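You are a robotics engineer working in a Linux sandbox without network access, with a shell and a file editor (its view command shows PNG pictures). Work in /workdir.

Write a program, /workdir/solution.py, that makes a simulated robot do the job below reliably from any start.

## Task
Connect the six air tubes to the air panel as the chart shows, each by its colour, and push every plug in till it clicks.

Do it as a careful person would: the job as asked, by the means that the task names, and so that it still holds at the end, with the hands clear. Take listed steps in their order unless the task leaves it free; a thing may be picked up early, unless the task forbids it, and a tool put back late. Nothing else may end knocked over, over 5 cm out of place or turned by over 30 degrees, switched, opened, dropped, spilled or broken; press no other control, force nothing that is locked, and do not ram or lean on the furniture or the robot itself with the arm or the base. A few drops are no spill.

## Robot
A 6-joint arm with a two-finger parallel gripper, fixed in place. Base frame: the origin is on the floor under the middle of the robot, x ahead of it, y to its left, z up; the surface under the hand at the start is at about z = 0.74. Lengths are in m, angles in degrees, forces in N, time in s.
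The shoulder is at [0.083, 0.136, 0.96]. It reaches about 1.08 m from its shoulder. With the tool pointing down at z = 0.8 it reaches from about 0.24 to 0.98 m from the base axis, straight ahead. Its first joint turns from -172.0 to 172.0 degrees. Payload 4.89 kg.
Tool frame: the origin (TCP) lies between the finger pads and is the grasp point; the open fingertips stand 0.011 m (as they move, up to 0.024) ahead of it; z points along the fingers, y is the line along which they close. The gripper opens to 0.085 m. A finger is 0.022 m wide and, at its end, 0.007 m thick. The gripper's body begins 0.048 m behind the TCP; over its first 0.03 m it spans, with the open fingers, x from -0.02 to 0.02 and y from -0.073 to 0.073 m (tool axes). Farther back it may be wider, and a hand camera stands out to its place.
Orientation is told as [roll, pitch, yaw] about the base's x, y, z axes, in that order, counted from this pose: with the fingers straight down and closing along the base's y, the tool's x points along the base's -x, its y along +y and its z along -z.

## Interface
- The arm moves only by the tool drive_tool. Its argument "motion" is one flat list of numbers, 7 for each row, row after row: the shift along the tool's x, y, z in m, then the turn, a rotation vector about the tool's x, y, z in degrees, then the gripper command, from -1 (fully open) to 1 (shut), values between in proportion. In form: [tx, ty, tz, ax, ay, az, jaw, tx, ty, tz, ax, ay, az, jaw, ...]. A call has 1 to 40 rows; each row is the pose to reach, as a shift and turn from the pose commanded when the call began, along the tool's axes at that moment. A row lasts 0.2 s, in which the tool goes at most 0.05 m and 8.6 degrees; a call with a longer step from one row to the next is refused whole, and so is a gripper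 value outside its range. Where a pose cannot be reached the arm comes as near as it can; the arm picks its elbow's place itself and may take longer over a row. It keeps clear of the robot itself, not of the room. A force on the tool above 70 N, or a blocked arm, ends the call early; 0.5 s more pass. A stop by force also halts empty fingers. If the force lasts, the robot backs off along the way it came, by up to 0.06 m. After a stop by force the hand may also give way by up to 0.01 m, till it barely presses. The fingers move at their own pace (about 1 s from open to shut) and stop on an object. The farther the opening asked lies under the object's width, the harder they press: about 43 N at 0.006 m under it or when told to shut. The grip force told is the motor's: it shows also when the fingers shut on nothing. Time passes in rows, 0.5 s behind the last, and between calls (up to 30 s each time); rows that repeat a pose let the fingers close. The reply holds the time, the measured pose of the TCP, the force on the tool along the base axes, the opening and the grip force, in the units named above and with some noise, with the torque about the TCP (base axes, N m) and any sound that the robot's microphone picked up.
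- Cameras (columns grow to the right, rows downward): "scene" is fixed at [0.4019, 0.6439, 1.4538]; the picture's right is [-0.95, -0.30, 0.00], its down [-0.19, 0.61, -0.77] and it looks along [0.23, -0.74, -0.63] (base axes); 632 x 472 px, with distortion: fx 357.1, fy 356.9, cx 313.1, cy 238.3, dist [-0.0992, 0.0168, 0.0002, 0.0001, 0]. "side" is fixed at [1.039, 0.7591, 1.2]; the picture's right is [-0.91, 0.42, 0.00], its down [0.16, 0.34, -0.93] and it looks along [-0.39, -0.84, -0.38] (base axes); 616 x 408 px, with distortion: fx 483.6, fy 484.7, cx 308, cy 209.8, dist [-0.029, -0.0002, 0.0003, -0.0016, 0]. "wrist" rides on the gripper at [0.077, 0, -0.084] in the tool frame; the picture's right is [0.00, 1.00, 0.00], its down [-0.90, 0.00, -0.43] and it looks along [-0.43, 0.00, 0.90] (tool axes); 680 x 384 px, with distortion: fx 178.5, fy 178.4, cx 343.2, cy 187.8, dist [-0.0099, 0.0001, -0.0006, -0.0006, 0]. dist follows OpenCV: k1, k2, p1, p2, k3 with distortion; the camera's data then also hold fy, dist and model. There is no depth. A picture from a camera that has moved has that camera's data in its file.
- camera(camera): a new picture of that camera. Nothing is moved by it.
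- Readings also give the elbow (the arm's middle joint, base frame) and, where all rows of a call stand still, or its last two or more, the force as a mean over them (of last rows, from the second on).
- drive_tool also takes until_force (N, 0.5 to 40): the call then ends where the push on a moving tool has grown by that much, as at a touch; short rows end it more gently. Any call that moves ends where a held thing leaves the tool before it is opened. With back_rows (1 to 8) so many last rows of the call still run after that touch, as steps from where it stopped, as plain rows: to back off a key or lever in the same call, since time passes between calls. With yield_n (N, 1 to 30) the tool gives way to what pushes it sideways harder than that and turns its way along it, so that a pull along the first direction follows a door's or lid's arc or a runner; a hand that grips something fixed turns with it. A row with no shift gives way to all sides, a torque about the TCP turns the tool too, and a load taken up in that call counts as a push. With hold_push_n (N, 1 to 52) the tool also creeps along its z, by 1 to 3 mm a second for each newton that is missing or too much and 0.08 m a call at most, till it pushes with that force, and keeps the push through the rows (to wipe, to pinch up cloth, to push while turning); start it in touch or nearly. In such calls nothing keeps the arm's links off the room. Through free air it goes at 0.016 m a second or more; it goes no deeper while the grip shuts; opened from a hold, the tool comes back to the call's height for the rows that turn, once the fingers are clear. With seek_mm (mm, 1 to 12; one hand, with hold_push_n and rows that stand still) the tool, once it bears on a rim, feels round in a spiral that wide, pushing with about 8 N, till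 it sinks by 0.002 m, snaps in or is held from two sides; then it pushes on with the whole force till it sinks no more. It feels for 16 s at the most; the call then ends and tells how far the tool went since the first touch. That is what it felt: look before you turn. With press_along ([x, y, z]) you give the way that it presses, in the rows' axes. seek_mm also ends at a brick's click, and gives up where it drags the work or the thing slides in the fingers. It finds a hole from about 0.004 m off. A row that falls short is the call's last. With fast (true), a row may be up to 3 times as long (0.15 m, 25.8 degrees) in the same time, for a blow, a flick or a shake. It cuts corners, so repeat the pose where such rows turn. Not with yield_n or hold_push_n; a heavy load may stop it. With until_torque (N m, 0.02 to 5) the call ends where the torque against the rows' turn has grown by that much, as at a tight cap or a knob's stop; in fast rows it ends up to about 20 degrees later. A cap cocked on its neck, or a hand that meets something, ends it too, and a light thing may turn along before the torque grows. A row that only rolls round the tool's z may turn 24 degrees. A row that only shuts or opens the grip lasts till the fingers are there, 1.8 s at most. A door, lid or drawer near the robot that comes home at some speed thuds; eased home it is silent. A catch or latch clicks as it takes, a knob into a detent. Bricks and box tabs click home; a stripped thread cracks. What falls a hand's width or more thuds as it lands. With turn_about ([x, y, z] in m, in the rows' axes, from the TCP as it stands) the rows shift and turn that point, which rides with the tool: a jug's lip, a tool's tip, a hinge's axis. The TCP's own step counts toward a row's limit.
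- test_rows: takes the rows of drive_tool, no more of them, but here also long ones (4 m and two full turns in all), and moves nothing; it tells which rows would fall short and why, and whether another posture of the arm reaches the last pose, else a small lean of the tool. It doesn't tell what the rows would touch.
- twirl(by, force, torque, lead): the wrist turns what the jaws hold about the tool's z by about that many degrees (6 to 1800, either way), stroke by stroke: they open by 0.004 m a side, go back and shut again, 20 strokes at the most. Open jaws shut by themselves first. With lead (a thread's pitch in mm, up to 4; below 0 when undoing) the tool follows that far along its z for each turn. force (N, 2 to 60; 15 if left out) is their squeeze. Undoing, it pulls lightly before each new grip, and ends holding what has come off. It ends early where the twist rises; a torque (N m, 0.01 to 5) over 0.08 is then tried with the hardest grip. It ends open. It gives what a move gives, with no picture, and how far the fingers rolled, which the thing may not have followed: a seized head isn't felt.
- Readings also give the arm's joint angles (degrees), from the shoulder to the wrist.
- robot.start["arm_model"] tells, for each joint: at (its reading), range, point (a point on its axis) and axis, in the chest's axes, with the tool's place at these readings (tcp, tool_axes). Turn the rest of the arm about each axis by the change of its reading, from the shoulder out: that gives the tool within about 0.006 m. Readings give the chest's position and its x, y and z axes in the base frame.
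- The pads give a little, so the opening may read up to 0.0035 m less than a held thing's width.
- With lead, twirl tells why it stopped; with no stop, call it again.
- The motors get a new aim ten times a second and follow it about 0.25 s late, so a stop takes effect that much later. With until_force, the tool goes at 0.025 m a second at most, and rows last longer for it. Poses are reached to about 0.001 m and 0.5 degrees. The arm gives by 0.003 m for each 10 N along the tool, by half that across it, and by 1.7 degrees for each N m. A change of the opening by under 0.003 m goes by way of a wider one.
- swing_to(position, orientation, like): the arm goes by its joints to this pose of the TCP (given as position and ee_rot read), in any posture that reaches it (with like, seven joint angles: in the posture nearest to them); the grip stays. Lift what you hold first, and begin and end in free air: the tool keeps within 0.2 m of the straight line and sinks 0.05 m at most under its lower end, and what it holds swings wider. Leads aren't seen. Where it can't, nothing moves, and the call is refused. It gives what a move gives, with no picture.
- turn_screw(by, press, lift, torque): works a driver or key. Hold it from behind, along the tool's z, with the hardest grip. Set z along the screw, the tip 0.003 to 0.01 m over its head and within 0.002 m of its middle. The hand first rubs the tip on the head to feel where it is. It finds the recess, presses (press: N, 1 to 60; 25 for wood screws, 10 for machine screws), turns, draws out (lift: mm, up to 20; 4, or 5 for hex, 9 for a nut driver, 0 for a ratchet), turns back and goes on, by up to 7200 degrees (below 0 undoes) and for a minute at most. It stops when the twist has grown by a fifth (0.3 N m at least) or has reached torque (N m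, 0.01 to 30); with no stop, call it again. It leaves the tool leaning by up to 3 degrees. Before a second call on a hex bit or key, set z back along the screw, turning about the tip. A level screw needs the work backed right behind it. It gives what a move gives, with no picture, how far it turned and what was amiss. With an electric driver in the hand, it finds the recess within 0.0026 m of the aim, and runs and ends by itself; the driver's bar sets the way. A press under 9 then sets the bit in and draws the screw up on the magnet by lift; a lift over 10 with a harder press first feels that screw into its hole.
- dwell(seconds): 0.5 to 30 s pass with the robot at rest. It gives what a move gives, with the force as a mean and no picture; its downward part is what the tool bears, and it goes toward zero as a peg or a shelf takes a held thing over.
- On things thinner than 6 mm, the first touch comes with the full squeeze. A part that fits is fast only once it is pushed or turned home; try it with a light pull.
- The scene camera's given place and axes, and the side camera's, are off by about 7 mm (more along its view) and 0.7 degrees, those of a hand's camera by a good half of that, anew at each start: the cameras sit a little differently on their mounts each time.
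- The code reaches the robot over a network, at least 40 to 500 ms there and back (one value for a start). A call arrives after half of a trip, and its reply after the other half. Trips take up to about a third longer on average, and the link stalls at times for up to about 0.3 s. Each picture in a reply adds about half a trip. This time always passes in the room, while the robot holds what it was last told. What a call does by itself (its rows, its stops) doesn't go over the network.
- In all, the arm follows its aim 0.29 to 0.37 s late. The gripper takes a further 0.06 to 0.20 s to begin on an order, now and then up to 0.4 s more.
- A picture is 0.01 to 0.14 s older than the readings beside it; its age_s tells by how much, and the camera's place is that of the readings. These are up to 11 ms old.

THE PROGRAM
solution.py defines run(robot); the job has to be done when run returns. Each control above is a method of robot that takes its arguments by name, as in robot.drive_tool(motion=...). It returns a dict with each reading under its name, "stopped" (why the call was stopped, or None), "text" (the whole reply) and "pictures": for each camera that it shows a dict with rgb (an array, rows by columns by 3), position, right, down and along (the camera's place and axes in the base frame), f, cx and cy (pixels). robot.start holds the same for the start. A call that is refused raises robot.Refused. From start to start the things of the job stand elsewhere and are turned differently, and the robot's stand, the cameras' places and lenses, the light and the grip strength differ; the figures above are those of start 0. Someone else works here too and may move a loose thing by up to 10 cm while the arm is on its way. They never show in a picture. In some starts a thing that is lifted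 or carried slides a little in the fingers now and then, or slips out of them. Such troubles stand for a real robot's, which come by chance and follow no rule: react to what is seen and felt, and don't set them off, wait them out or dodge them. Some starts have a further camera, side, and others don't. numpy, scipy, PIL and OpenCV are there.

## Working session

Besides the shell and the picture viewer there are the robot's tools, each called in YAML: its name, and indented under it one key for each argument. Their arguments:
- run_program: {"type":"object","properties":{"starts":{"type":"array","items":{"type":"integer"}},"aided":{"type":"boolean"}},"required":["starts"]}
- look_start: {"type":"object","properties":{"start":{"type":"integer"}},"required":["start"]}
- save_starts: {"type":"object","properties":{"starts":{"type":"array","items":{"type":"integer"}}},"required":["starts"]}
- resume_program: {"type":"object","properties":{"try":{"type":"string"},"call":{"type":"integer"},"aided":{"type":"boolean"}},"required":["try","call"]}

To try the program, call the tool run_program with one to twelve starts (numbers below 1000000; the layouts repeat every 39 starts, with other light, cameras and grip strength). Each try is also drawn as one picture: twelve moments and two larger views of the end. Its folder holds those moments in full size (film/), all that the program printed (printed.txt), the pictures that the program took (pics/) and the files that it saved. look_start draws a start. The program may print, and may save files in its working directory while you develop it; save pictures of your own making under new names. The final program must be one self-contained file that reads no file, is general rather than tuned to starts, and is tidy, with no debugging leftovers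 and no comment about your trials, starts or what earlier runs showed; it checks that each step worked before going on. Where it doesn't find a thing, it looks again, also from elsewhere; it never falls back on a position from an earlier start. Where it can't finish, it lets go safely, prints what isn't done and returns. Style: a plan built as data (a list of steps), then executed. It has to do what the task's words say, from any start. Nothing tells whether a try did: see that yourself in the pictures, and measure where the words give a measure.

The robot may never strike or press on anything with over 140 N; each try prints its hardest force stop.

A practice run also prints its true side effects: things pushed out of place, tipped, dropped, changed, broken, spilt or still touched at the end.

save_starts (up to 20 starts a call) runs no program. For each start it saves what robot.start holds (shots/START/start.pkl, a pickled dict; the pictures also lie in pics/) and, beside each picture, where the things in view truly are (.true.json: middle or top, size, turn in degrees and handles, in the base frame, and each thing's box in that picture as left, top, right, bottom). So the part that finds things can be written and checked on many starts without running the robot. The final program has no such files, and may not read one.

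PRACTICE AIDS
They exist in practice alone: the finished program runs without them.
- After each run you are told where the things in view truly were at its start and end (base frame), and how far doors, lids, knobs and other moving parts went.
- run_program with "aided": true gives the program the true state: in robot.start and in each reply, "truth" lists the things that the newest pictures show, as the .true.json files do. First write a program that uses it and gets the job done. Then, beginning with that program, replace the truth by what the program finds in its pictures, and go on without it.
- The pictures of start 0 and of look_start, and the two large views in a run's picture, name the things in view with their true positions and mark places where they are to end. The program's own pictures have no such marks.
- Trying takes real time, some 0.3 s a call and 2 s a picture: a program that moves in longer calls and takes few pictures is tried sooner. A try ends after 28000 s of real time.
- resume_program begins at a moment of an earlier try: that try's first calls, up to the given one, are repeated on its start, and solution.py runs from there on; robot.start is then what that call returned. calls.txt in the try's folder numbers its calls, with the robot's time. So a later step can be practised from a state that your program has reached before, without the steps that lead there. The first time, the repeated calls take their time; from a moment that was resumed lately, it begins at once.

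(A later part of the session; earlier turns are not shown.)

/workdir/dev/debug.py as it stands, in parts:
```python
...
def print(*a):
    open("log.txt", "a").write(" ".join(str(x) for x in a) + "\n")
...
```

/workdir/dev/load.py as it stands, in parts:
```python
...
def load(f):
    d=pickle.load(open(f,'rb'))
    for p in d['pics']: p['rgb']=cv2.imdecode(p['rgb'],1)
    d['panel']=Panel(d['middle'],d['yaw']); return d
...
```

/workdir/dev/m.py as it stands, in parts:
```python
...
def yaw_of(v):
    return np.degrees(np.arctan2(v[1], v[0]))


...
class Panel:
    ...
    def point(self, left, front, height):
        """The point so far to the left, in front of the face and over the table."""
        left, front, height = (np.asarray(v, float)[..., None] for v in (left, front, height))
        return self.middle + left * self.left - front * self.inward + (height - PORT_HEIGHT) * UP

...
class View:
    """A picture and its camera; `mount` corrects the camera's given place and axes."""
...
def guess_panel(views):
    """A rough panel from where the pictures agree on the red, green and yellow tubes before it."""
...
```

```bash
cd /workdir; sed -n 420,490p dev/p3.py; cat dev/debug.py; cat dev/mk.py; cat dev/load.py; cat dev/seq.py dev/t22.py dev/near.py; ls runs
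```

```text
                    ((0.5 * (left + port) + bow, 0.5 * front + 0.04, CARRY_HEIGHT), 0.5 * grasp.turn)]
        carry(arm, panel, grasp, path + [((port, 0.045, CARRY_HEIGHT), 0)], gently=True)
        insert(arm, panel, grasp, step.port)
        self.done.add(step)
        self.tries[step.colour] = 0

    def lay_anew(self, scene, step, grasp):
        """Takes the tube where it can be taken and lays it so that a plug lies free on the table."""
        arm, panel, side, length = self.arm, self.panel, step.side, tube_length(step.colour)
        grasp = self.take(grasp)
        left, front, _ = held_place(arm, panel, grasp)
        if len(self.open_steps(step.colour)) == 2:
            middle = np.median(scene.clouds[step.colour], axis=0)
            behind = min(length, 0.5 * length + np.linalg.norm(grasp.piece.centre - middle))
            ends = np.array(list(product((-0.35, -0.39, -0.27), (0.13, 0.1, 0.16, 0.19))))
            head = ends[clearest(scene, step.colour, ends)] + (length - behind, 0)
            lift_out(arm, panel, grasp, behind)
            lay_out(arm, panel, grasp, behind, head, -90)
        else:
            root = PORTS[CHART[step.colour][side > 0]]
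            reach = np.hypot(left - root, front)
            bends = np.radians(np.roll([102, 110, 94, 85], 1 - self.tries[step.colour]))
            arc = (reach - 0.03) / bends
            heads = np.c_[root + side * arc * (1 - np.cos(bends)), 0.03 + arc * np.sin(bends)]
            best = clearest(scene, step.colour, heads + (length - reach) * np.c_[side * np.sin(bends), np.cos(bends)])
            turn, top = side * (180 - np.degrees(bends[best])), PORT_HEIGHT + 0.55 * reach
            path = [((left, 0.95 * front, 0.05), grasp.turn),
                    ((root + 0.68 * (left - root), 0.68 * front, top), grasp.turn, -30),
                    ((root + 0.8 * (heads[best, 0] - root), 0.8 * heads[best, 1], top), turn, -30),
                    ((*heads[best], CARRY_HEIGHT), turn, -15), ((*heads[best], 0.055), turn)]
            carry(arm, panel, grasp, path, gently=True)
        set_down(arm, panel, grasp)

    def press_home(self, step):
        """Pushes a plug that stands in its port with no click to vouch for it, and tries it with a pull."""
        arm, panel, port = self.arm, self.panel, PORTS[step.port]
        self.doubted.remove(step)
        arm.opening = 0.019
        arm.follow([(panel.point(port, front, 0.115), (0, 0, panel.yaw)) for front in (0.06, 0.025)])
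        grasp = take_at_port(arm, panel, step.colour, step.port, SEATED + 0.002)
        if not (push(arm, panel) or holds_fast(arm, panel)):
            self.held = grasp, np.array([port, 0.14]), 90 * step.side
            arm.shift(-0.02 * panel.inward, step=0.005)
            insert(arm, panel, grasp, step.port)
        self.done.add(step)


def run(robot):
    arm = Arm(robot)
    try:
        panel = locate_panel(arm, [View(picture) for picture in robot.start["pictures"].values()])
        panel = calibrate(arm, panel)
    except Trouble as trouble:
        print(f"No tube is connected: {trouble}.")
        return
    job = Job(arm, panel)
    for _ in range(MOST_TRIES):
        scene = survey(arm, panel)
        job.review(scene)
        plan = job.plan(scene)
        if not plan:
            break
        job.attempt(scene, plan[0])
    arm.move(panel.point(0, 0.2, 0.25), (0, 0, panel.yaw))
    missing = [f"{step.colour} to {step.port}" for colour in COLOURS for step in job.open_steps(colour)]
    print("Not done: " + ", ".join(missing) + "." if missing else "All twelve plugs clicked in.")


import pickle, time, builtins, traceback
np.set_printoptions(precision=1, suppress=True, linewidth=200)
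_count, _rb, _ctx = [0], [None], {}
def print(*a):
    open("log.txt", "a").write(" ".join(str(x) for x in a) + "\n")
def dump(kind, scene, arm, spot=None):
    _count[0] += 1
    pics = [dict(s.view.picture, rgb=cv2.imencode(".png", s.view.rgb)[1]) for s in scene.sights]
    pickle.dump(dict(kind=kind, pics=pics, middle=scene.panel.middle, yaw=scene.panel.yaw, mount=arm.mount, spot=spot),
                open("%02d_%s.pkl" % (_count[0], kind), "wb"))
class _Counted:
    def __init__(self, robot):
        self._robot, self.calls = robot, 0
    def __getattr__(self, name):
        thing = getattr(self._robot, name)
        if name in ("start", "Refused"):
            return thing
        def call(**k):
            self.calls += 1
            r = thing(**k)
            st = r.get("stopped") or ""
            who = [f.name for f in traceback.extract_stack()[-7:-1] if f.name not in ("drive", "follow", "move", "shift", "call", "w")][-2:]
            if (st and "it sank" not in st) or (r.get("heard") and r["heard"] != "snap"):
                P = _ctx.get("panel")
                print("     ! call", self.calls, who, st[:75], "| heard", r.get("heard"), "F", np.array(r.get("force", [0])), P and "position" in r and P.local(np.array(r["position"])) * 1000)
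            return r
        return call
def _wrap(name, after, owner=None):
    space = globals()
    f = getattr(owner, name) if owner else space[name]
    def w(*a, **k):
        r = f(*a, **k)
        after(r, *a, **k)
        return r
    setattr(owner, name, w) if owner else space.__setitem__(name, w)
def _mm(P, p): return P.local(p) * 1000
def _survey(r, arm, panel):
    _ctx["panel"] = panel; dump("survey", r, arm)
_wrap("survey", _survey)
_wrap("inspect", lambda r, arm, panel, spot, turn: dump("near", r, arm, spot))
_wrap("plan", lambda r, job, scene: r and print("%02d" % _count[0], r[0].colour, r[0].port, "call", _rb[0].calls, "next", [s.colour for s in r[1:] if s == STEPS[s.colour][1] and s.colour != r[0].colour], "doubted" * (r[0] in job.doubted)), Job)
_pick = pick
def pick(arm, panel, g):
    print("   pick", "plug" if g.grip is SLEEVE_GRIP else "TUBE", _mm(panel, g.piece.centre), "fit %.2f turn %.0f pitch %.1f cost %.1f" % (g.piece.fit, g.turn, -np.degrees(np.arcsin(g.piece.axis[2])), g.cost), "rp", g.angles[:2], "open %.1f" % (g.opening * 1000), g.hold * 1000)
    r = _pick(arm, panel, g)
    if np.linalg.norm(r.hold - g.hold) > 0.0025 or not 0.013 < arm.width < 0.0146: print("   hold", r.hold * 1000, "width %.1f" % (arm.width * 1000))
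    _ctx["grasp"] = r
    return r
_wrap("take_at_port", lambda r, *a: (_ctx.__setitem__("grasp", r), print("   regrip")))
_wrap("push", lambda r, arm, panel: print("   push", r, (lambda p: (p - (ROW[abs(ROW - p[0]).argmin()], 0, PORT_HEIGHT)) * 1000)(held_place(arm, panel, _ctx["grasp"])), "roll %.0f w %.1f" % (arm.angles[0], arm.width * 1000)))
_wrap("set_down", lambda r, arm, panel, g: print("   set down", held_place(arm, panel, g) * 1000))
_run = run
def run(robot):
    t = time.time()
    _rb[0] = _Counted(robot)
    try:
        _run(_rb[0])
    except Exception:
        print(traceback.format_exc()); raise
    L = open("log.txt").read().splitlines()
    builtins.print(L[-1], "rounds", sum(l[:2].isdigit() for l in L), "%.0f s" % (time.time() - t))
import sys
s=''.join(open('dev/%s.py'%p).read() for p in ('p1','p2','p3'))
open('dev/m.py','w').write(s)
if len(sys.argv)>1: open('solution.py','w').write(s+''.join(open('dev/%s.py'%p).read() for p in sys.argv[1:] if p!='final'))
import sys,glob,pickle; sys.path.insert(0,'/workdir/dev'); sys.path.insert(0,'/workdir')
from m import *; from data import toolpose; from mont import mont
np.set_printoptions(precision=1,suppress=True,linewidth=160)
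def load(f):
    d=pickle.load(open(f,'rb'))
    for p in d['pics']: p['rgb']=cv2.imdecode(p['rgb'],1)
    d['panel']=Panel(d['middle'],d['yaw']); return d
def sights(d): return [Sight(View(p,d['mount']),d['panel'],*toolpose(p)) for p in d['pics']]
def gmask(v):
    t,R=toolpose(v.picture); op=np.ones(v.rgb.shape[:2],np.float32)
    for o in GRIPPER_OUTLINES: cv2.fillConvexPoly(op,cv2.convexHull(v.project(np.r_[o,np.multiply(o,(1,-1,1))]@R.T+t).astype(np.int32)),0)
    return op
def top(d,cell=0.0016):
    """one-viewpoint-per-column mosaic"""
    P=d['panel']; front,left=np.meshgrid(np.arange(-0.03,0.37,cell),np.arange(0.48,-0.52,-cell),indexing='ij')
    pts=P.point(left,front,0.012); acc=np.zeros(pts.shape);W=np.zeros(pts.shape[:2])
    for p in d['pics']:
        v=View(p,d['mount']); im=v.sample(np.dstack([p['rgb'].astype(np.float32),gmask(v)]),pts)
        w=(im[...,3]>0.99)/np.linalg.norm(pts-v.origin,axis=-1)**(60)*(1 if P.local(v.origin)[1]<0.15 else 1e-30)
        acc+=im[...,:3]*w[...,None];W+=w
    return np.uint8(acc/(W[...,None]+1e-30))[...,::-1].copy()
class FakeRobot:
    def __init__(s): s.start=pickle.load(open('/workdir/shots/0/start.pkl','rb'))
def fake_arm(start=0):
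    r=FakeRobot(); r.start=pickle.load(open('/workdir/shots/%d/start.pkl'%start,'rb')); return Arm(r)
def scene_of(d,spot=None):
    P=d['panel']
    if d['kind']=='survey': return Scene(sights(d),P,(-0.6,0.5),(0,0.38),0.0025,True)
    l,f,h=P.local(spot if spot is not None else np.concatenate(list(d['clouds'].values())).mean(0))
    return Scene(sights(d),P,(l-.05,l+.05),(f-.05,f+.05),0.0015,False)
COL=dict(black=(0,0,0),blue=(255,100,0),white=(255,255,255),red=(0,0,255),green=(0,160,0),yellow=(0,220,220))
def px(u,f,cell=0.0016): return (int((0.48-u)/cell),int((f+0.03)/cell))
def cloudpic(sc,shape):
    im=np.full(shape,150,np.uint8); im2=im.copy(); P=sc.panel
    for c,cl in sc.clouds.items():
        for u,fr,h in P.local(cl): cv2.circle(im,px(u,fr),1,COL[c],-1); cv2.circle(im2,(px(u,0)[0],int(120-h/0.0016)),1,COL[c],-1)
    return im,im2
def mark(im,sc,plugs):
    for p in plugs:
        a=sc.panel.local(p.centre); b=sc.panel.local(p.centre+0.04*p.axis)
        cv2.arrowedLine(im,px(*a[:2]),px(*b[:2]),(255,0,255),1); cv2.putText(im,'%s%.2f'%(p.colour[0],p.fit),px(a[0],a[1]-.012),0,0.35,(128,0,128),1)
from load import *
fs=sorted(glob.glob('runs/%s/*_survey.pkl'%sys.argv[1]))
if len(sys.argv)>2: fs=[f for f in fs if str(int(f.split('/')[-1].split('_')[0])) in sys.argv[2:]]
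mont([top(load(f)) for f in fs],'view/a.png',cols=3,labels=[f.split('/')[-1][:3] for f in fs])
from load import *
import time
for a in sys.argv[1:]:
    r,k=a.split(':'); f=sorted(glob.glob('runs/%s/*_survey.pkl'%r))[int(k)]
    d=load(f); sc=scene_of(d); P=d['panel']; arm=fake_arm(int(r.split('start')[1])%39); job=Job(arm,P)
    job.done={s for c in COLOURS for s in STEPS[c] if sc.in_port(c,s.port)>0.7}
    t=time.time(); plan=job.plan(sc); print(a,[s.colour[:2]+':'+s.port.split()[1] for s in plan],'%.1fs'%(time.time()-t))
    for c in COLOURS:
        st=job.open_steps(c)
        if st: print('  ',c,'rank %.1f'%job.rank(sc,c),[('P' if g.grip is SLEEVE_GRIP else 'T','%.1f'%g.cost,str(P.local(g.piece.centre)*1000),round(g.turn),str(g.angles[:2])) for g in job.ways(sc,st[0])[:2]])
from load import *
ims=[]
for a in sys.argv[1:]:
    r,n,c=a.split(':'); d=load(glob.glob('runs/%s/%02d_near.pkl'%(r,int(n)))[0]); P=d['panel']; sc=scene_of(d,d['spot'])
    s=load(sorted(f for f in glob.glob('runs/%s/*_survey.pkl'%r) if int(f.split('/')[-1].split('_')[0])<int(n))[-1]); ss=scene_of(s)
    p0=min(ss.plugs(c),key=lambda p:np.linalg.norm(p.centre-d['spot'])); p=refine_plug(sc.sights,P,p0,0.003,0.15)
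    print(a,'survey',P.local(p0.centre)*1000,np.degrees(np.arcsin(-p0.axis[2])).round(1),'%.2f'%p0.fit,'near',P.local(p.centre)*1000,np.degrees(np.arcsin(-p.axis[2])).round(1),'%.2f'%p.fit, 'start fit %.2f'%plug_fit(sc.sights,c,p0.centre[None],p0.axis[None])[0])
    for s in sc.sights:
        x,y=s.view.project(p.centre).astype(int); k=3; h=50
        im=cv2.copyMakeBorder(np.hstack([s.view.rgb[...,::-1]]),h,h,h,h,0)[y:y+2*h,x:x+2*h]; m=cv2.copyMakeBorder(s.layer(c)[...,[0,0,0]],h,h,h,h,0)[y:y+2*h,x:x+2*h]
        if im.shape[:2]!=(2*h,2*h): im=m=np.zeros((2*h,2*h,3),np.uint8)
        im,m=[cv2.resize(v,None,fx=k*.8,fy=k*.8,interpolation=cv2.INTER_CUBIC) for v in (im,m)]
        for t in (-.019,-.013,0,.013,.025):
            q=(s.view.project(p.centre+t*p.axis)-(x-h,y-h)+.5)*k*.8; cv2.circle(im,tuple(q.astype(int)),2,(255,0,255),-1)
        ims+=[im,m]
mont(ims,'view/a.png',cols=8)
003_start0
004_start0
005_start0
006_start0
007_start0
007_start1
007_start10
007_start11
007_start2
007_start3
007_start4
007_start5
007_start6
007_start7
007_start8
007_start9
008_start13
008_start15
008_start24
008_start25
008_start29
008_start38
010_start1
010_start10
010_start3
010_start8
011_start0
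011_start17
012_start0
012_start1
012_start10
012_start3
012_start8
013_start0
013_start1
013_start10
013_start3
014_start3
015_start24
015_start3
```

View /workdir/start0/pics/000_scene.png

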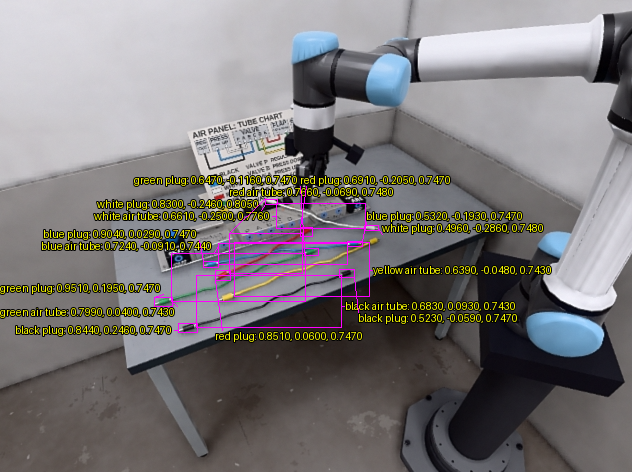

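```bash
cd /workdir; cat runs/013_start0/log.txt | head -80; ls runs/013_start0 | head -50; cat dev/expC.py; cat runs/015_start3/printed.txt | head -60
```

```text
01 black REGULATOR OUT call 37 next ['white', 'blue', 'yellow', 'green', 'red'] 
   pick plug [-111.6  238.2    6.2] fit 1.01 turn -91 pitch -2.0 cost 0.0 rp [0. 0.] open 22.0 [-5.   0.  17.5]
   push True [-0.9 10.7  0.7] roll 7 w 14.2
03 black VALVE P call 81 next ['blue', 'white', 'red', 'green', 'yellow'] 
   pick plug [-45.   77.8   6.3] fit 1.04 turn -66 pitch 2.8 cost 6.4 rp [-10.   0.] open 18.5 [-1.   0.  19.7]
   push False [-0.6 18.7  2.1] roll -2 w 13.8
   regrip
   push True [-1.2 13.9  3.3] roll 1 w 13.4
05 white VALVE A call 126 next ['blue', 'yellow', 'green', 'red'] 
   pick plug [-290.7   96.5    8.6] fit 0.85 turn -117 pitch 30.1 cost 0.0 rp [ 0.  30.1] open 22.0 [-5.   0.  17.5]
   push False [-1.1 19.6 -3.6] roll -0 w 13.9
   regrip
   push True [-1.5 10.9  3.7] roll 1 w 13.9
07 white PRESS UP call 174 next ['blue', 'red', 'green', 'yellow'] 
   pick plug [209.1 295.2  -5.1] fit 1.12 turn 132 pitch 15.4 cost 35.6 rp [-28.   15.4] open 18.5 [-1.   0.  17.5]
   push True [-0.6 11.   0.9] roll -1 w 13.4
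10 red FLAP FOLD call 222 next ['blue', 'yellow', 'green'] 
   pick plug [201.   89.8   7. ] fit 1.04 turn 100 pitch 0.5 cost 0.4 rp [0. 0.] open 18.5 [-1.   0.  17.5]
   push True [-1.  11.5  0.4] roll -0 w 13.8
13 red VALVE E call 273 next ['blue', 'green', 'yellow'] 
   pick plug [ 75.7 110.4  28.7] fit 1.05 turn 85 pitch -3.6 cost 1.1 rp [ 0.  -3.6] open 18.5 [-1.   0.  17.5]
   push True [-0.9 11.7 -0.1] roll -0 w 13.7
16 yellow VALVE D call 321 next ['blue', 'green'] 
   pick plug [-258.9  154.8    8.1] fit 1.00 turn -87 pitch -1.9 cost 0.1 rp [0. 0.] open 22.0 [-5.   0.  17.5]
   push True [-1.3 12.7  0.6] roll 1 w 14.1
19 yellow EJECTOR AIR call 373 next ['blue', 'green'] 
   pick plug [-412.2  185.1    7.6] fit 1.01 turn -81 pitch -1.2 cost 0.0 rp [0. 0.] open 22.0 [-5.   0.  17.5]
   push True [-0.9 13.   1.2] roll -0 w 13.6
22 green VALVE C call 421 next ['blue'] 
   pick plug [369.1 118.5   6.3] fit 1.01 turn 80 pitch -0.1 cost 0.7 rp [0. 0.] open 22.0 [-5.   0.  17.5]
   push True [-0.8  9.4  0.5] roll -1 w 14.0
25 green FLAP BACK call 474 next ['blue'] 
   pick TUBE [ -7.7 250.9  13.8] fit 1.00 turn -185 pitch 21.3 cost 11.0 rp [  0.  -21.3] open 20.0 [ 0.  0. 14.]
   hold [ 0.5  0.  15.7] width 4.1
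   set down [-167.   149.5   10.4]
27 green FLAP BACK call 512 next ['blue'] 
   pick plug [-312.2  263.9    6.4] fit 1.06 turn -105 pitch -3.8 cost 0.9 rp [ 0.  -3.8] open 22.0 [-5.   0.  17.7]
   push False [-1.  16.7  3. ] roll -0 w 13.6
   regrip
   push True [-1.1 12.4  1. ] roll -2 w 13.6
30 blue PRESS DOWN call 565 next [] 
   pick plug [233.9 134.4   7. ] fit 1.03 turn 91 pitch -0.9 cost 0.5 rp [0. 0.] open 22.0 [-5.   0.  17.5]
   push True [-1.  11.6  0.4] roll 1 w 13.9
33 blue VALVE B call 617 next [] 
   pick plug [-92.6 226.5   7. ] fit 1.01 turn -95 pitch -0.9 cost 0.2 rp [0. 0.] open 22.0 [-5.   0.  17.5]
   push True [-1.1 12.8  0.8] roll -1 w 13.6
All twelve plugs clicked in.
01_survey.pkl
02_near.pkl
03_survey.pkl
04_near.pkl
05_survey.pkl
06_near.pkl
07_survey.pkl
08_near.pkl
09_survey.pkl
10_near.pkl
11_near.pkl
12_survey.pkl
13_near.pkl
14_near.pkl
15_survey.pkl
16_near.pkl
17_near.pkl
18_survey.pkl
19_near.pkl
20_near.pkl
21_survey.pkl
22_near.pkl
23_near.pkl
24_survey.pkl
25_near.pkl
26_survey.pkl
27_near.pkl
28_near.pkl
29_survey.pkl
30_near.pkl
31_near.pkl
32_survey.pkl
33_near.pkl
34_near.pkl
35_survey.pkl
36_near.pkl
calls.txt
film
film.png
log.txt
pics
printed.txt
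solution.py


def run(robot):
    arm = Arm(robot)
    def go(p, a):
        arm.move(np.array(p), np.array(a, float), rest=2, step=0.01)
        t = arm.last["text"]
        print(np.round(arm.position, 3), arm.last["joint angles"][:2], t[t.find("(row"):][:45] if "(row" in t else "", [k for k in arm.last if "reach" in k])
    read = arm.read
    def keep(r): arm.last = r; read(r)
    arm.read = keep
    for y, z in ((-0.3, 1.0), (-0.42, 0.93), (-0.55, 0.93), (-0.7, 0.93), (-0.45, 1.25)):
        arm.move(np.array([0.25, y, z]), np.array([0, 0, -90.]))
        go([-0.14, y, z], [0, 0, -90])
        arm.move(np.array([0.25, y, z]), np.array([0, 0, -90.]))
[ 0.088 -0.3    1.001] [-111.1, -29.9]  []
[ 0.064 -0.419  0.929] [-108.2, -4.4]  []
[-0.028 -0.548  0.93 ] [-113.0, 13.9]  []
[-0.09  -0.701  0.928] [-112.9, 34.1]  []
[ 0.158 -0.45   1.249] [-94.7, -5.1]  []
```

```bash
cd /workdir; cat dev/data.py; cat dev/cover.py | head -40; cat shots/3/pics/*scene*.true.json | head -c 1500; python3 - <<'E'
import pickle
s=pickle.load(open('/workdir/shots/3/start.pkl','rb'))
print(s['arm_model']); print(s['text'])
E
```

```text
import glob,pickle,json,re,numpy as np
def surveys():
    for f in sorted(glob.glob('runs/00[78]*/survey.pkl')):
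        s=int(re.search(r'start(\d+)',f).group(1)); d=pickle.load(open(f,'rb'))
        T={}
        for g in glob.glob(f'shots/{s%39}/pics/*.true.json'):
            for t in json.load(open(g))['things']:
                if 'plug' in t['name']: T[(t['name'],tuple(t['centre']))]=t
        yield s,d,list(T.values())
def toolpose(pic):
    A=np.array([pic[k] for k in ('right','down','along')],float).T
    At=np.array([[0,1,0],[-0.903,0,-0.4296],[-0.4296,0,0.903]]).T
    R=A@At.T
    return np.array(pic['position'])-R@np.array([0.0772,0,-0.0838]),R
import sys,time; sys.path.insert(0,'dev'); sys.path.insert(0,'.')
from m import *; from mont import mont
P=Panel((0.7,0,0.775),0)
At=np.array([[0,1,0],[-0.903,0,-0.4296],[-0.4296,0,0.903]]).T
CAM=np.array([0.0772,0,-0.0838])
def mk(l,f,h,pitch,turn):
    R=tool_axes((0,pitch,turn)); c=P.point(l,f,h); A=R@At
    v=View(dict(rgb=None,position=c,right=A[:,0],down=A[:,1],along=A[:,2],f=178.5,cx=343,cy=188,dist=[-0.01,0,0,0,0]))
    op=np.ones((384,680),np.float32); t=c-R@CAM
    for o in GRIPPER_OUTLINES:
        cv2.fillConvexPoly(op,cv2.convexHull(v.project(np.r_[o,np.multiply(o,(1,-1,1))]@R.T+t).astype(np.int32)),0)
    return v,op
front,left=np.meshgrid(np.arange(0,0.33,0.005),np.arange(0.5,-0.55,-0.005),indexing='ij')
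pts=P.point(left,front,0.007)
def ev(st):
    N=0;S=[]
    for s in st:
        v,op=mk(*s); d=pts-v.origin; ok=(v.sample(op,pts)>0.99)&(np.hypot(d[...,0],d[...,1])<1.6*-d[...,2])
        N=N+ok; S.append(np.where(ok[...,None],d[...,:2]/d[...,2:],np.nan))
    S=np.array(S); sp=[]
    for a in range(0,180,30):
        x=S@heading(a)[:2]; sp.append(np.nan_to_num(np.nanmax(x,0)-np.nanmin(x,0)))
    sp=np.min(sp,0)
    return np.hstack([cv2.applyColorMap(np.uint8(np.clip(N/6,0,1)*255),cv2.COLORMAP_JET),cv2.applyColorMap(np.uint8(np.clip(sp/1.2,0,1)*255),cv2.COLORMAP_JET)])
import warnings; warnings.simplefilter('ignore')

A=[(l,(0.03,0.23)[k%2],0.24,0,-90) for k,l in enumerate(np.linspace(0.42,-0.42,10))]
B=[(l,(0.03,0.22)[k%2],0.25,0,-90) for k,l in enumerate(np.linspace(0.42,-0.42,8))]
C=[(l,0.25,0.25,-12,0) for l in np.linspace(0.38,-0.42,5)]+[(l,0.03,0.25,0,-90) for l in np.linspace(0.42,-0.38,5)]
D=[(l,0.25,0.26,-12,0) for l in np.linspace(0.36,-0.42,4)]+[(l,0.03,0.26,0,-90) for l in np.linspace(0.42,-0.38,5)]
E=[(l,0.25,0.25,-5,-45) for l in np.linspace(0.42,-0.38,5)]+[(l,0.03,0.25,0,-90) for l in np.linspace(0.42,-0.38,5)]
mont([cv2.resize(ev(x),None,fx=2.5,fy=2.5,interpolation=0) for x in (A,B,C,D,E)],'view/a.png',cols=1)
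{"time_s": 0.0, "things": [{"name": "black air tube", "centre": [0.565, -0.438, 0.746], "corners": [[0.374, -0.375, 0.747], [0.374, -0.375, 0.747], [0.752, -0.513, 0.747], [0.752, -0.513, 0.747]], "top_z": 0.749, "box": [211, 231, 285, 322]}, {"name": "black plug", "centre": [0.77, -0.521, 0.747], "size": [0.014, 0.014, 0.044], "yaw": 71.0, "tilt": 89, "foot_top_z": [0.738, 0.756], "box": [283, 224, 291, 232]}, {"name": "black plug", "centre": [0.355, -0.369, 0.747], "size": [0.014, 0.014, 0.044], "yaw": -107.0, "tilt": 90, "foot_top_z": [0.739, 0.755], "box": [200, 320, 214, 336]}, {"name": "blue air tube", "centre": [0.47, -0.571, 0.743], "corners": [[0.667, -0.564, 0.747], [0.272, -0.575, 0.747], [0.272, -0.575, 0.747], [0.667, -0.564, 0.747]], "top_z": 0.747, "box": [283, 247, 298, 366]}, {"name": "blue plug", "centre": [0.687, -0.563, 0.747], "size": [0.014, 0.014, 0.044], "yaw": -89.0, "tilt": 90, "foot_top_z": [0.74, 0.754], "box": [294, 238, 299, 249]}, {"name": "blue plug", "centre": [0.252, -0.576, 0.747], "size": [0.014, 0.014, 0.044], "yaw": -93.0, "tilt": 90, "foot_top_z": [0.74, 0.754], "box": [280, 365, 288, 388]}, {"name": "white air tube", "centre": [0.317, -0.54, 0.744], "corners": [[0.166, -0.525, 0.747], [0.166, -0.525, 0.747], [0.47, -0.547, 0.747], [0.47, -0.547, 0.747]], "top_z": 0.747, "box": [249, 294, 285, 420]}, {"name": "white plug", "centre": [0.49, -0.546, 0.747], "size": [0.014, 0.014, 0.044], "yaw": 91.0, "tilt": 90, "foot_top_z": [0.74, 0.754]{'at': [-75.81, -7.85, 0.0, 102.5, 94.65, 90.0, -75.81], 'range': [[-170.0, 170.0], [-95.0, 112.0], [0.0, 0.0], [2.0, 164.0], [-66.0, 273.0], [-170.0, 170.0], [-175.0, 175.0]], 'point': [[0.06, 0.0, 0.0], [0.1938, 0.0338, 0.0], [0.1938, 0.0338, 0.0], [0.0526, 0.058, 0.421], [0.1483, -0.3208, 0.3893],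 [0.2715, -0.2896, 0.3893], [0.296, -0.3866, 0.2893]], 'axis': [[0.0, 0.0, 1.0], [0.9695, 0.2451, 0.0], [0.0, 0.0, 0.0], [0.9695, 0.2451, 0.0], [-0.9695, -0.2451, 0.0], [-0.2451, 0.9695, -0.0001], [0.0, -0.0001, -1.0]], 'slides': [False, False, False, False, False, False, False], 'tcp': [0.296, -0.3866, 0.1473], 'tool_axes': [[-1.0, 0.0, 0.0], [0.0, 1.0, -0.0001], [0.0, -0.0001, -1.0]]}
time: 0.0
position: [0.2959, -0.3866, 1.1073]
ee_rot: [0.0, 0.0, 0.0]
force: [-0.7, 0.1, -0.3]
wrist_torque: [0.0, 0.02, -0.01]
grip_width: 0.0853
gripper_force: 0.0
joint angles: [-75.8, -7.9, 0.0, 102.5, 94.6, 90.0, -75.8]
elbow: [0.054, 0.0566, 1.3812]
chest position: [0.0001, -0.0002, 0.9599]
chest axes: [[1.0, 0.0, 0.0], [0.0, 1.0, 0.0], [0.0, 0.0, 1.0]]
```

```bash
cd /workdir; cat runs/013_start3/log.txt | head -150; cat runs/014_start3/printed.txt | head -40
```

```text
01 black REGULATOR OUT call 37 next ['blue', 'yellow', 'green', 'red', 'white'] 
   pick plug [-83.2 229.5   5.3] fit 0.94 turn -108 pitch -3.3 cost 0.3 rp [0. 0.] open 22.0 [-5.   0.  17.5]
   push True [ 0.4 11.3  0.8] roll -1 w 13.7
03 black VALVE P call 81 next ['blue', 'white', 'red', 'green', 'yellow'] 
   pick plug [-48.3  90.4   7. ] fit 0.98 turn -71 pitch -0.2 cost 17.4 rp [-10.   0.] open 18.5 [-9.   0.  19.7]
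   hold [-8.   0.  22.6] width 13.6
   push True [ 0.8 12.1 -1.5] roll 1 w 13.7
05 blue PRESS DOWN call 121 next ['yellow', 'green', 'red', 'white'] 
   pick plug [243.5  37.3   7.2] fit 1.06 turn 93 pitch -0.0 cost 1.8 rp [-10.   0.] open 22.0 [-5.  0. 20.]
   push True [ 0.6 13.9  0.1] roll 1 w 13.7
07 blue VALVE B call 165 next ['white', 'red', 'green', 'yellow'] 
   pick plug [-114.3   83.2    8.1] fit 1.03 turn -66 pitch 3.7 cost 18.2 rp [-10.    3.7] open 18.5 [-1.   0.  19.2]
     ! call 176 ['pick', 'pick'] stopped in row 11: the force on the tool changed by as much as was asked; t | heard None F [1.  0.5 1. ] [-113.1   77.8   34.3]
VALVE B: the fingers, 0 mm apart, don't hold the blue tube as meant
09 blue VALVE B call 200 next ['white', 'red', 'green', 'yellow'] 
   pick plug [-113.8   84.4    8.2] fit 1.04 turn -66 pitch 3.8 cost 9.2 rp [-10.    3.8] open 18.5 [-1.   0.  19.1]
     ! call 211 ['pick', 'pick'] stopped in row 10: the force on the tool changed by as much as was asked; t | heard None F [ 0.3 -0.6  0.7] [-112.3   79.2   33.5]
   hold [-0.9  0.  26.8] width 12.3
     ! call 216 ['insert', 'push'] stopped in row 3: the held thing left the tool; the commanded pose is now t | heard None F [-0.4 -0.2  0. ] [17.1 16.3 62.2]
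   push False [-0.3 15.5  0.7] roll 0 w 0.0
VALVE B: the fingers, 0 mm apart, don't hold the blue tube as meant
11 blue VALVE B call 240 next ['white', 'red', 'green', 'yellow'] 
   pick plug [-45.5  43.8   7.4] fit 1.01 turn -27 pitch 1.5 cost 1.7 rp [0. 0.] open 22.5 [-1.   0.  17.5]
   push True [ 0.8 12.7  0.6] roll -0 w 13.4
13 yellow VALVE D call 280 next ['red', 'green', 'white'] 
   pick plug [-221.6  159.4    7. ] fit 0.97 turn -95 pitch -0.8 cost 0.0 rp [0. 0.] open 22.0 [-5.   0.  17.5]
   push True [ 0.7 11.6  0.6] roll 0 w 13.9
15 yellow EJECTOR AIR call 324 next ['white', 'red', 'green'] 
   pick TUBE [-107.2  252.2   12.9] fit 1.00 turn -168 pitch 20.7 cost 11.0 rp [  0.  -20.7] open 20.0 [ 0.   0.  14.3]
   hold [ 1.1  0.  16. ] width 4.7
   set down [-207.4  155.1    9.4]
16 yellow EJECTOR AIR call 354 next ['white', 'red', 'green'] 
   pick plug [-413.9   75.3   10.2] fit 1.01 turn -62 pitch 8.9 cost 2.9 rp [18.   8.9] open 22.0 [-5.   0.  19.9]
EJECTOR AIR: the way down to the yellow tube is barred
18 yellow EJECTOR AIR call 387 next ['white', 'red', 'green'] 
   pick plug [-413.9   75.8    8.3] fit 1.05 turn -61 pitch 2.1 cost 38.8 rp [10.  0.] open 18.5 [-1.   0.  19.7]
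EJECTOR AIR: the way down to the yellow tube is barred
20 yellow EJECTOR AIR call 420 next ['white', 'red', 'green'] 
   pick TUBE [-389.    90.9    7.3] fit 1.00 turn -59 pitch -6.1 cost 11.6 rp [ 0.  -6.1] open 20.0 [ 0.   0.  17.7]
   hold [ 0.2  0.  19.5] width 10.7
   set down [-248.5  243.4    7.8]
21 yellow EJECTOR AIR call 450 next ['white', 'red', 'green'] 
   pick TUBE [-59.4 248.3  16.3] fit 1.00 turn -181 pitch 22.7 cost 11.0 rp [  0.  -22.7] open 20.0 [ 0.  0. 14.]
   hold [ 0.4  0.  14.5] width 5.4
   set down [-200.5  149.5   11.5]
22 yellow EJECTOR AIR call 480 next ['white', 'red', 'green'] 
   pick TUBE [-396.3   91.3   10.7] fit 1.00 turn -61 pitch -15.5 cost 11.5 rp [  0.  -15.5] open 20.0 [ 0.   0.  15.9]
   hold [-1.3  0.  18. ] width 10.4
     ! call 487 ['set_down'] stopped in row 11: the force on the tool changed by as much as was asked; t | heard None F [-0.3 -0.1  2. ] [-279.1  190.5   30.2]
   set down [-280.3  190.    12.1]
23 yellow EJECTOR AIR call 510 next ['green', 'red', 'white'] 
   pick TUBE [-84.1 256.7  12.9] fit 1.00 turn -175 pitch 25.8 cost 11.0 rp [  0.  -25.8] open 20.0 [ 0.   0.  14.9]
   hold [ 0.2  0.  16.7] width 4.9
   set down [-199.5  168.     8.8]
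24 red FLAP FOLD call 540 next ['white', 'green', 'yellow'] 
   pick plug [190.4 100.6   6.4] fit 0.99 turn 91 pitch -2.5 cost 0.7 rp [0. 0.] open 22.0 [-5.   0.  17.5]
   push True [ 0.6 14.3  0.1] roll 0 w 13.9
26 red VALVE E call 583 next ['white', 'green', 'yellow'] 
   pick plug [ 60.3 137.   18.6] fit 1.02 turn 89 pitch 2.6 cost 0.6 rp [0.  2.6] open 18.5 [-1.   0.  17.5]
   push False [ 0.6 16.4  4.6] roll 0 w 13.6
   regrip
   push True [ 0.8 15.7 -0.6] roll 0 w 13.5
28 white VALVE A call 628 next ['green', 'yellow'] 
   pick plug [-294.4   76.4    6.9] fit 1.04 turn -93 pitch -0.5 cost 0.3 rp [0. 0.] open 22.0 [-5.   0.  17.5]
   push True [ 0.4 12.8 -0.3] roll -1 w 13.6
30 white PRESS UP call 671 next ['green', 'yellow'] 
   pick plug [284.9 203.8   7.4] fit 0.89 turn 96 pitch -0.8 cost 28.9 rp [10.  0.] open 18.5 [-1.   0.  19.7]
     ! call 682 ['pick', 'pick'] stopped in row 10: the force on the tool changed by as much as was asked; t | heard None F [ 0.1 -0.5  1.3] [284.9 198.1  35.5]
PRESS UP: the fingers, 0 mm apart, don't hold the white tube as meant
32 white PRESS UP call 706 next ['green', 'yellow'] 
   pick plug [215.2 201.7   7.9] fit 0.70 turn 106 pitch 6.1 cost 5.6 rp [18.   6.1] open 18.5 [-9.   0.  21.1]
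PRESS UP: the fingers, 5 mm apart, don't hold the white tube as meant
34 white PRESS UP call 741 next ['green', 'yellow'] 
   pick plug [278.5 222.1   7.5] fit 0.87 turn 108 pitch 6.5 cost 32.4 rp [18.   6.5] open 18.5 [-5.   0.  21.6]
     ! call 752 ['pick', 'pick'] stopped in row 12: the force on the tool changed by as much as was asked; t | heard None F [-0.2 -1.   1.1] [278.2 213.2  34.2]
PRESS UP: the fingers, 0 mm apart, don't hold the white tube as meant
36 white PRESS UP call 776 next ['green', 'yellow'] 
   pick plug [276.4 226.2   9.9] fit 0.88 turn 109 pitch 2.7 cost 23.1 rp [28.   2.7] open 18.5 [-5.   0.  21.7]
   hold [-6.2  0.  24.2] width 12.2
     ! call 789 ['connect', 'carry'] stopped in row 11: the held thing left the tool; the commanded pose is now  | heard thud F [ 0.1  0.2 -0.5] [254.6 193.5  98.9]
PRESS UP: the fingers, 0 mm apart, don't hold the white tube as meant
38 white PRESS UP call 812 next ['green', 'yellow'] 
   pick plug [258.4 249.9   7. ] fit 0.88 turn 112 pitch -0.8 cost 32.8 rp [10.  0.] open 18.5 [-9.   0.  19.7]
     ! call 823 ['pick', 'pick'] stopped in row 9: the force on the tool changed by as much as was asked; th | heard None F [-0.3  0.4  1.2] [252.6 241.9  35.8]
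PRESS UP: the fingers, 0 mm apart, don't hold the white tube as meant
40 white PRESS UP call 847 next ['green', 'yellow'] 
PRESS UP: the white plug isn't there to be taken
42 white PRESS UP call 878 next ['green', 'yellow'] 
   pick TUBE [194.9 227.4   6.2] fit 1.00 turn 117 pitch -0.4 cost 12.3 rp [ 0.  -0.4] open 14.0 [ 0.   0.  17.8]
     ! call 881 ['pick', 'pick'] stopped in row 12: the force on the tool changed by as much as was asked; t | heard None F [0.  0.  1.3] [193.9 227.6  29.9]
   hold [-0.7  0.  24.7] width 5.5
   set down [199.9 190.3   2.6]
43 green VALVE C call 907 next ['white', 'yellow'] 
   pick plug [253.4 288.1   1. ] fit 1.04 turn 117 pitch 3.6 cost 20.8 rp [-28.    3.6] open 18.5 [-1.   0.  17.5]
     ! call 918 ['pick', 'pick'] stopped in row 9: the force on the tool changed by as much as was asked; th | heard None F [2.  1.4 2.7] [249.  299.6  27.9]
     ! call 919 ['pick', 'grip'] stopped in row 1: the held thing left the tool; the commanded pose is now t | heard None F [0.3 0.6 1.6] [247.9 301.   27. ]
VALVE C: the fingers, 0 mm apart, don't hold the green tube as meant
45 green VALVE C call 942 next ['white', 'yellow'] 
   pick TUBE [-100.6  154.4    3.4] fit 1.00 turn -75 pitch -1.7 cost 12.5 rp [0. 0.] open 14.0 [ 0.   0.  20.9]
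   hold [-0.4  0.  23. ] width 5.2
     ! call 947 ['lift_out', 'carry']  | heard thud F [-0.5  0.5 -0.9] [ -4.3 135.9 496.6]
   set down [-351.1  101.     3.4]
46 green VALVE C call 974 next ['white', 'yellow'] 
   pick plug [-403.   101.9    6.5] fit 1.03 turn -89 pitch 0.8 cost 1.4 rp [0. 0.] open 22.0 [-5.   0.  17.5]
   push True [ 0.5 10.9  0.6] roll -0 w 13.7
48 green FLAP BACK call 1018 next ['white', 'yellow'] 
   pick TUBE [-49.5 186.4  34.4] fit 1.00 turn -163 pitch 10.3 cost 13.4 rp [  0.  -10.3] open 14.0 [ 0.  0. 14.]
   hold [ 1.1  0.  13.5] width 4.8
   set down [-125.4  118.9   11.5]
49 green FLAP BACK call 1047 next ['white', 'yellow'] 
   pick plug [-339.8  200.5    7.5] fit 1.06 turn -90 pitch 1.0 cost 11.1 rp [10.  0.] open 18.5 [-1.   0.  19.7]
FLAP BACK: the way down to the green tube is barred
51 green FLAP BACK call 1080 next ['white', 'yellow'] 
   pick plug [-339.9  200.5    7.7] fit 1.06 turn -91 pitch 1.2 cost 16.2 rp [10.  0.] open 18.5 [-1.   0.  19.7]
   push True [ 0.7 12.1  0.4] roll 0 w 14.2
53 white PRESS UP call 1120 next ['yellow'] 
   pick plug [ 63.5 342.5 -31.3] fit 1.15 turn 178 pitch 32.7 cost 0.0 rp [ 0.  32.7] open 22.0 [-5.   0.  17.5]
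   push True [ 0.7 11.4  0.4] roll 0 w 13.5
55 yellow EJECTOR AIR call 1160 next [] 
   pick TUBE [-73.2 254.3  12.5] fit 1.00 turn -177 pitch 23.1 cost 11.0 rp [  0.  -23.1] open 20.0 [ 0.  0. 15.]
   hold [ 0.4  0.  16.8] width 5.3
   set down [-190.8  181.5    8.1]
56 yellow EJECTOR AIR call 1189 next [] 
   pick plug [-399.6  227.6    6.8] fit 1.02 turn -100 pitch -2.1 cost 71.3 rp [0. 0.] open 22.5 [-1.   0.  17.5]
EJECTOR AIR: the way down to the yellow tube is barred
58 yellow EJECTOR AIR call 1222 next [] 
   pick plug [-400.   227.2    7. ] fit 1.02 turn -100 pitch -1.0 cost 74.9 rp [0. 0.] open 22.5 [-1.   0.  17.5]
EJECTOR AIR: the way down to the yellow tube is barred
60 yellow EJECTOR AIR call 1255 next [] 
   pick TUBE [-373.   227.5    6.8] fit 1.00 turn -88 pitch -11.1 cost 12.6 rp [  0.  -11.1] open 20.0 [ 0.   0.  19.1]
   hold [ 0.5  0.  20.8] width 10.4
     ! call 1262 ['set_down'] stopped in row 6: the force on the tool changed by as much as was asked; th | heard None F [0.3 0.1 0.3] [-371.5  221.5   28.3]
   set down [-372.7  221.4    7.5]
61 yellow EJECTOR AIR call 1285 next [] 
   pick TUBE [-383.2  220.7    8.4] fit 1.00 turn -86 pitch -14.8 cost 12.1 rp [  0.  -14.8] open 20.0 [ 0.   0.  18.2]
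     ! call 1292 ['set_down'] stopped in row 6: the force on the tool changed by as much as was asked; th | heard None F [-0.5  0.6 -0.1] [-380.2  216.2   31.2]
   set down [-382.4  215.9   11.3]
Not done: yellow to EJECTOR AIR.
time: 0.0
position: [0.2959, -0.3866, 1.1073]
ee_rot: [0.0, 0.0, 0.0]
force: [-0.7, 0.1, -0.3]
wrist_torque: [0.0, 0.02, -0.01]
grip_width: 0.0853
gripper_force: 0.0
joint angles: [-75.8, -7.9, 0.0, 102.5, 94.6, 90.0, -75.8]
elbow: [0.054, 0.0566, 1.3812]
chest position: [0.0001, -0.0002, 0.9599]
chest axes: [[1.0, 0.0, 0.0], [0.0, 1.0, 0.0], [0.0, 0.0, 1.0]]
-> [0.3, -0.45, 0.95] [0, 0, -90] got [ 0.2992 -0.45    0.9491] [ -0.   0. -90.] [-77.2, 6.7, 0.0, 112.3, 118.9, 90.1, 12.5] elbow [0.0775, -0.0477, 1.3801] 
     | ["joints allow a turn about the tool's z of: [160.0, -180.0]"]
test [0.1, -0.5, 0.9] [0, 0, -150] {'stopped': None, 'text': 'every row is in reach', 'every row is in reach': ''}
test [-0.1, -0.55, 0.86] [0, 0, -150] {'stopped': None, 'text': "would fall short: row 1 (row 1: the arm would meet the robot's body; short by 0.093 m and 14.0 degrees; no clear posture reaches the last pose from here; it does with the tool turned by [26.0, 15.0, 0.0] degrees about the base axes)", 'would fall short': "row 1 (row 1: the arm would meet the robot's body; short by 0.093 m and 14.0 degrees; no clear posture reaches the last pose from here; it does with the tool turned by [26.0, 15.0, 0.0] degrees about the base axes)"}
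test [-0.1, -0.35, 0.86] [0, 0, -90] {'stopped': None, 'text': "would fall short: row 1 (row 1: the arm would meet the robot's body; short by 0.195 m and 0.0 degrees; no clear posture reaches the last pose from here)", 'would fall short': "row 1 (row 1: the arm would meet the robot's body; short by 0.195 m and 0.0 degrees; no clear posture reaches the last pose from here)"}
-> [0.1, -0.5, 0.9] [0, 0, -150] got [ 0.0991 -0.4981  0.8992] [   0.    0. -150.] [-101.2, 9.5, 0.0, 117.9, 127.3, 89.7, 49.2] elbow [0.0518, -0.0701, 1.3785] 
     | ["joints allow a turn about the tool's z of: [120.0, -220.0]"]
-> [-0.1, -0.55, 0.86] [0, 0, -150] got [-0.0079 -0.5276  0.8783] [   0.    0. -150.] [-112.0, 15.4, 0.0, 114.1, 129.4, 89.9, 38.4] elbow [0.024, -0.1034, 1.3704] 
     | ["out of reach, approached as far as the arm can: row 4 (row 4: the arm would meet the robot's body; short by 0.025 m and 0.0 degrees)", "joints allow a turn about the tool's z of: [130.0, -210.0]"]
-> [0.1, -0.5, 0.9] [0, 0, -150] got [ 0.1008 -0.5026  0.9001] [  -0.   -0. -150.] [-100.6, 9.9, 0.0, 117.2, 127.3, 90.3, 49.2] elbow [0.0508, -0.0756, 1.3789] 
     | ["joints allow a turn about the tool's z of: [120.0, -220.0]"]
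-> [0.1, -0.5, 0.9] [0, 0, -150] got [ 0.0994 -0.499   0.9001] [   0.    0. -150.] [-101.1, 9.5, 0.0, 117.7, 127.2, 89.8, 48.7] elbow [0.0547, -0.0689, 1.3789] 
     | ["joints allow a turn about the tool's z of: [120.0, -220.0]"]
-> [0.3, -0.4, 0.9] [0, 0, -90] got [ 0.3006 -0.4009  0.9004] [  0.   0. -90.] [-75.8, 5.2, 0.0, 122.7, 127.9, 89.8, 14.3] elbow [0.0748, -0.0364, 1.3851] 
     | ["joints allow a turn about the tool's z of: [160.0, -190.0]"]
-> [0.0, -0.35, 0.9] [0, 0, -90] got [ 0.0933 -0.3633  0.9007] [  0.  -0. -90.] [-106.4, -10.1, 0.0, 137.1, 127.1, 89.9, -16.3] elbow [0.0879, 0.0681, 1.3797] 
     | ["out of reach, approached as far as the arm can: row 6 (row 6: the arm would meet the robot's body; short by 0.019 m and 0.0 degrees)", "joints allow a turn about the tool's z of: [190.0, -150.0]"]
-> [0.3, -0.4, 0.9] [0, 0, -90] got [ 0.3016 -0.4002  0.8993] [ -0.  -0. -90.] [-75.5, 5.3, 0.0, 122.8, 128.2, 90.1, 14.6] elbow [0.0775, -0.0367, 1.3806] 
     | ["joints allow a turn about the tool's z of: [160.0, -190.0]"]
-> [0.95, -0.4, 0.9] [0, 0, -90] got [ 0.8752 -0.3992  0.8969] [  0.  -0. -90.] [-34.5, 76.2, 0.0, 2.4, 78.8, 90.1, 55.1] elbow [0.4023, -0.2285, 1.0609] 
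     | ['out of reach, approached as far as the arm can: row 16 (row 16: joint 3 at its end (1 is at the shoulder); short by 0.036 m and 0.0 degrees)', "joints allow a turn about the tool's z of: [120.0, -230.0]"]
-> [0.6, -0.4, 0.9] [0, 0, -90] got [ 0.6001 -0.4004  0.8988] [ -0.   0. -90.] [-48.0, 30.3, 0.0, 88.1, 118.2, 90.1, 42.1] elbow [0.2102, -0.1562, 1.3259] 
     | ["joints allow a turn about the tool's z of: [130.0, -210.0]"]
```

```bash
cd /workdir; python3 dev/mk.py; cat > dev/t24.py <<'E'
from load import *
import json
for s in range(39):
    st=pickle.load(open('shots/%d/start.pkl'%s,'rb'))
    g=guess_panel([View(p) for p in st['pictures'].values()])
    names={t['name'] for f in glob.glob('shots/%d/pics/*.true.json'%s) for t in json.load(open(f))['things']}
    a=g.point(-0.42,0.15,0); b=g.point(0.38,0.15,0)
    print(s,(g.middle[:2]*1000).round(),round(g.yaw),'right end bearing %.0f r %.2f'%(yaw_of(a),np.hypot(*a[:2])),'left end %.0f r %.2f'%(yaw_of(b),np.hypot(*b[:2])),[n for n in names if 'tube' not in n and 'plug' not in n])
E
python3 dev/t24.py
```

```text
0 [ 814. -109.] -47 right end bearing -35 r 0.50 left end 15 r 1.02 []
1 [ 703. -206.] -54 right end bearing -50 r 0.43 left end 9 r 0.93 []
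2 [ 697. -275.] -54 right end bearing -56 r 0.48 left end 4 r 0.92 []
3 [ 475. -572.] -91 right end bearing -82 r 0.42 left end -26 r 0.96 []
4 [ 749. -236.] -45 right end bearing -51 r 0.55 left end 9 r 0.92 []
5 [704. -79.] -50 right end bearing -39 r 0.37 left end 17 r 0.94 []
6 [ 779. -159.] -49 right end bearing -41 r 0.48 left end 12 r 0.99 []
7 [687. -81.] -52 right end bearing -40 r 0.34 left end 17 r 0.94 []
8 [749. -77.] -63 right end bearing -24 r 0.33 left end 13 r 1.04 []
9 [ 743. -103.] -56 right end bearing -35 r 0.38 left end 14 r 1.00 []
10 [ 825. -111.] -50 right end bearing -33 r 0.48 left end 14 r 1.05 []
11 [ 722. -228.] -44 right end bearing -53 r 0.53 left end 10 r 0.89 []
12 [ 784. -258.] -53 right end bearing -48 r 0.53 left end 5 r 1.00 []
13 [ 805. -191.] -58 right end bearing -38 r 0.46 left end 7 r 1.06 []
14 [848. -31.] -49 right end bearing -24 r 0.47 left end 18 r 1.09 []
15 [ 682. -104.] -53 right end bearing -43 r 0.35 left end 15 r 0.93 []
16 [ 749. -204.] -50 right end bearing -47 r 0.49 left end 9 r 0.96 []
17 [ 325. -675.] -97 right end bearing -99 r 0.48 left end -38 r 0.92 []
18 [ 822. -125.] -54 right end bearing -33 r 0.47 left end 12 r 1.06 []
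19 [ 723. -181.] -45 right end bearing -49 r 0.49 left end 12 r 0.91 []
20 [ 693. -184.] -55 right end bearing -49 r 0.40 left end 10 r 0.93 []
21 [ 787. -155.] -47 right end bearing -41 r 0.50 left end 13 r 0.98 []
22 [ 813. -185.] -52 right end bearing -40 r 0.51 left end 9 r 1.03 []
23 [749. -86.] -50 right end bearing -36 r 0.41 left end 16 r 0.98 []
24 [ 667. -339.] -68 right end bearing -58 r 0.42 left end -3 r 0.96 []
25 [ 639. -241.] -62 right end bearing -57 r 0.36 left end 4 r 0.91 []
26 [ 787. -133.] -54 right end bearing -36 r 0.44 left end 12 r 1.03 []
27 [ 842. -223.] -60 right end bearing -37 r 0.50 left end 5 r 1.10 []
28 [ 731. -138.] -48 right end bearing -44 r 0.45 left end 14 r 0.94 []
29 [ 660. -159.] -50 right end bearing -52 r 0.39 left end 13 r 0.88 []
30 [ 775. -175.] -56 right end bearing -40 r 0.44 left end 9 r 1.02 []
31 [ 753. -132.] -47 right end bearing -42 r 0.46 left end 14 r 0.96 []
32 [ 686. -263.] -64 right end bearing -52 r 0.40 left end 2 r 0.96 []
33 [679. -30.] -55 right end bearing -30 r 0.29 left end 19 r 0.96 []
34 [ 814. -223.] -57 right end bearing -41 r 0.50 left end 6 r 1.05 []
35 [ 832. -153.] -46 right end bearing -38 r 0.54 left end 12 r 1.03 []
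36 [715. -69.] -59 right end bearing -30 r 0.32 left end 15 r 0.99 []
37 [ 760. -232.] -43 right end bearing -50 r 0.57 left end 9 r 0.92 []
38 [643. -98.] -58 right end bearing -43 r 0.28 left end 14 r 0.92 []
```

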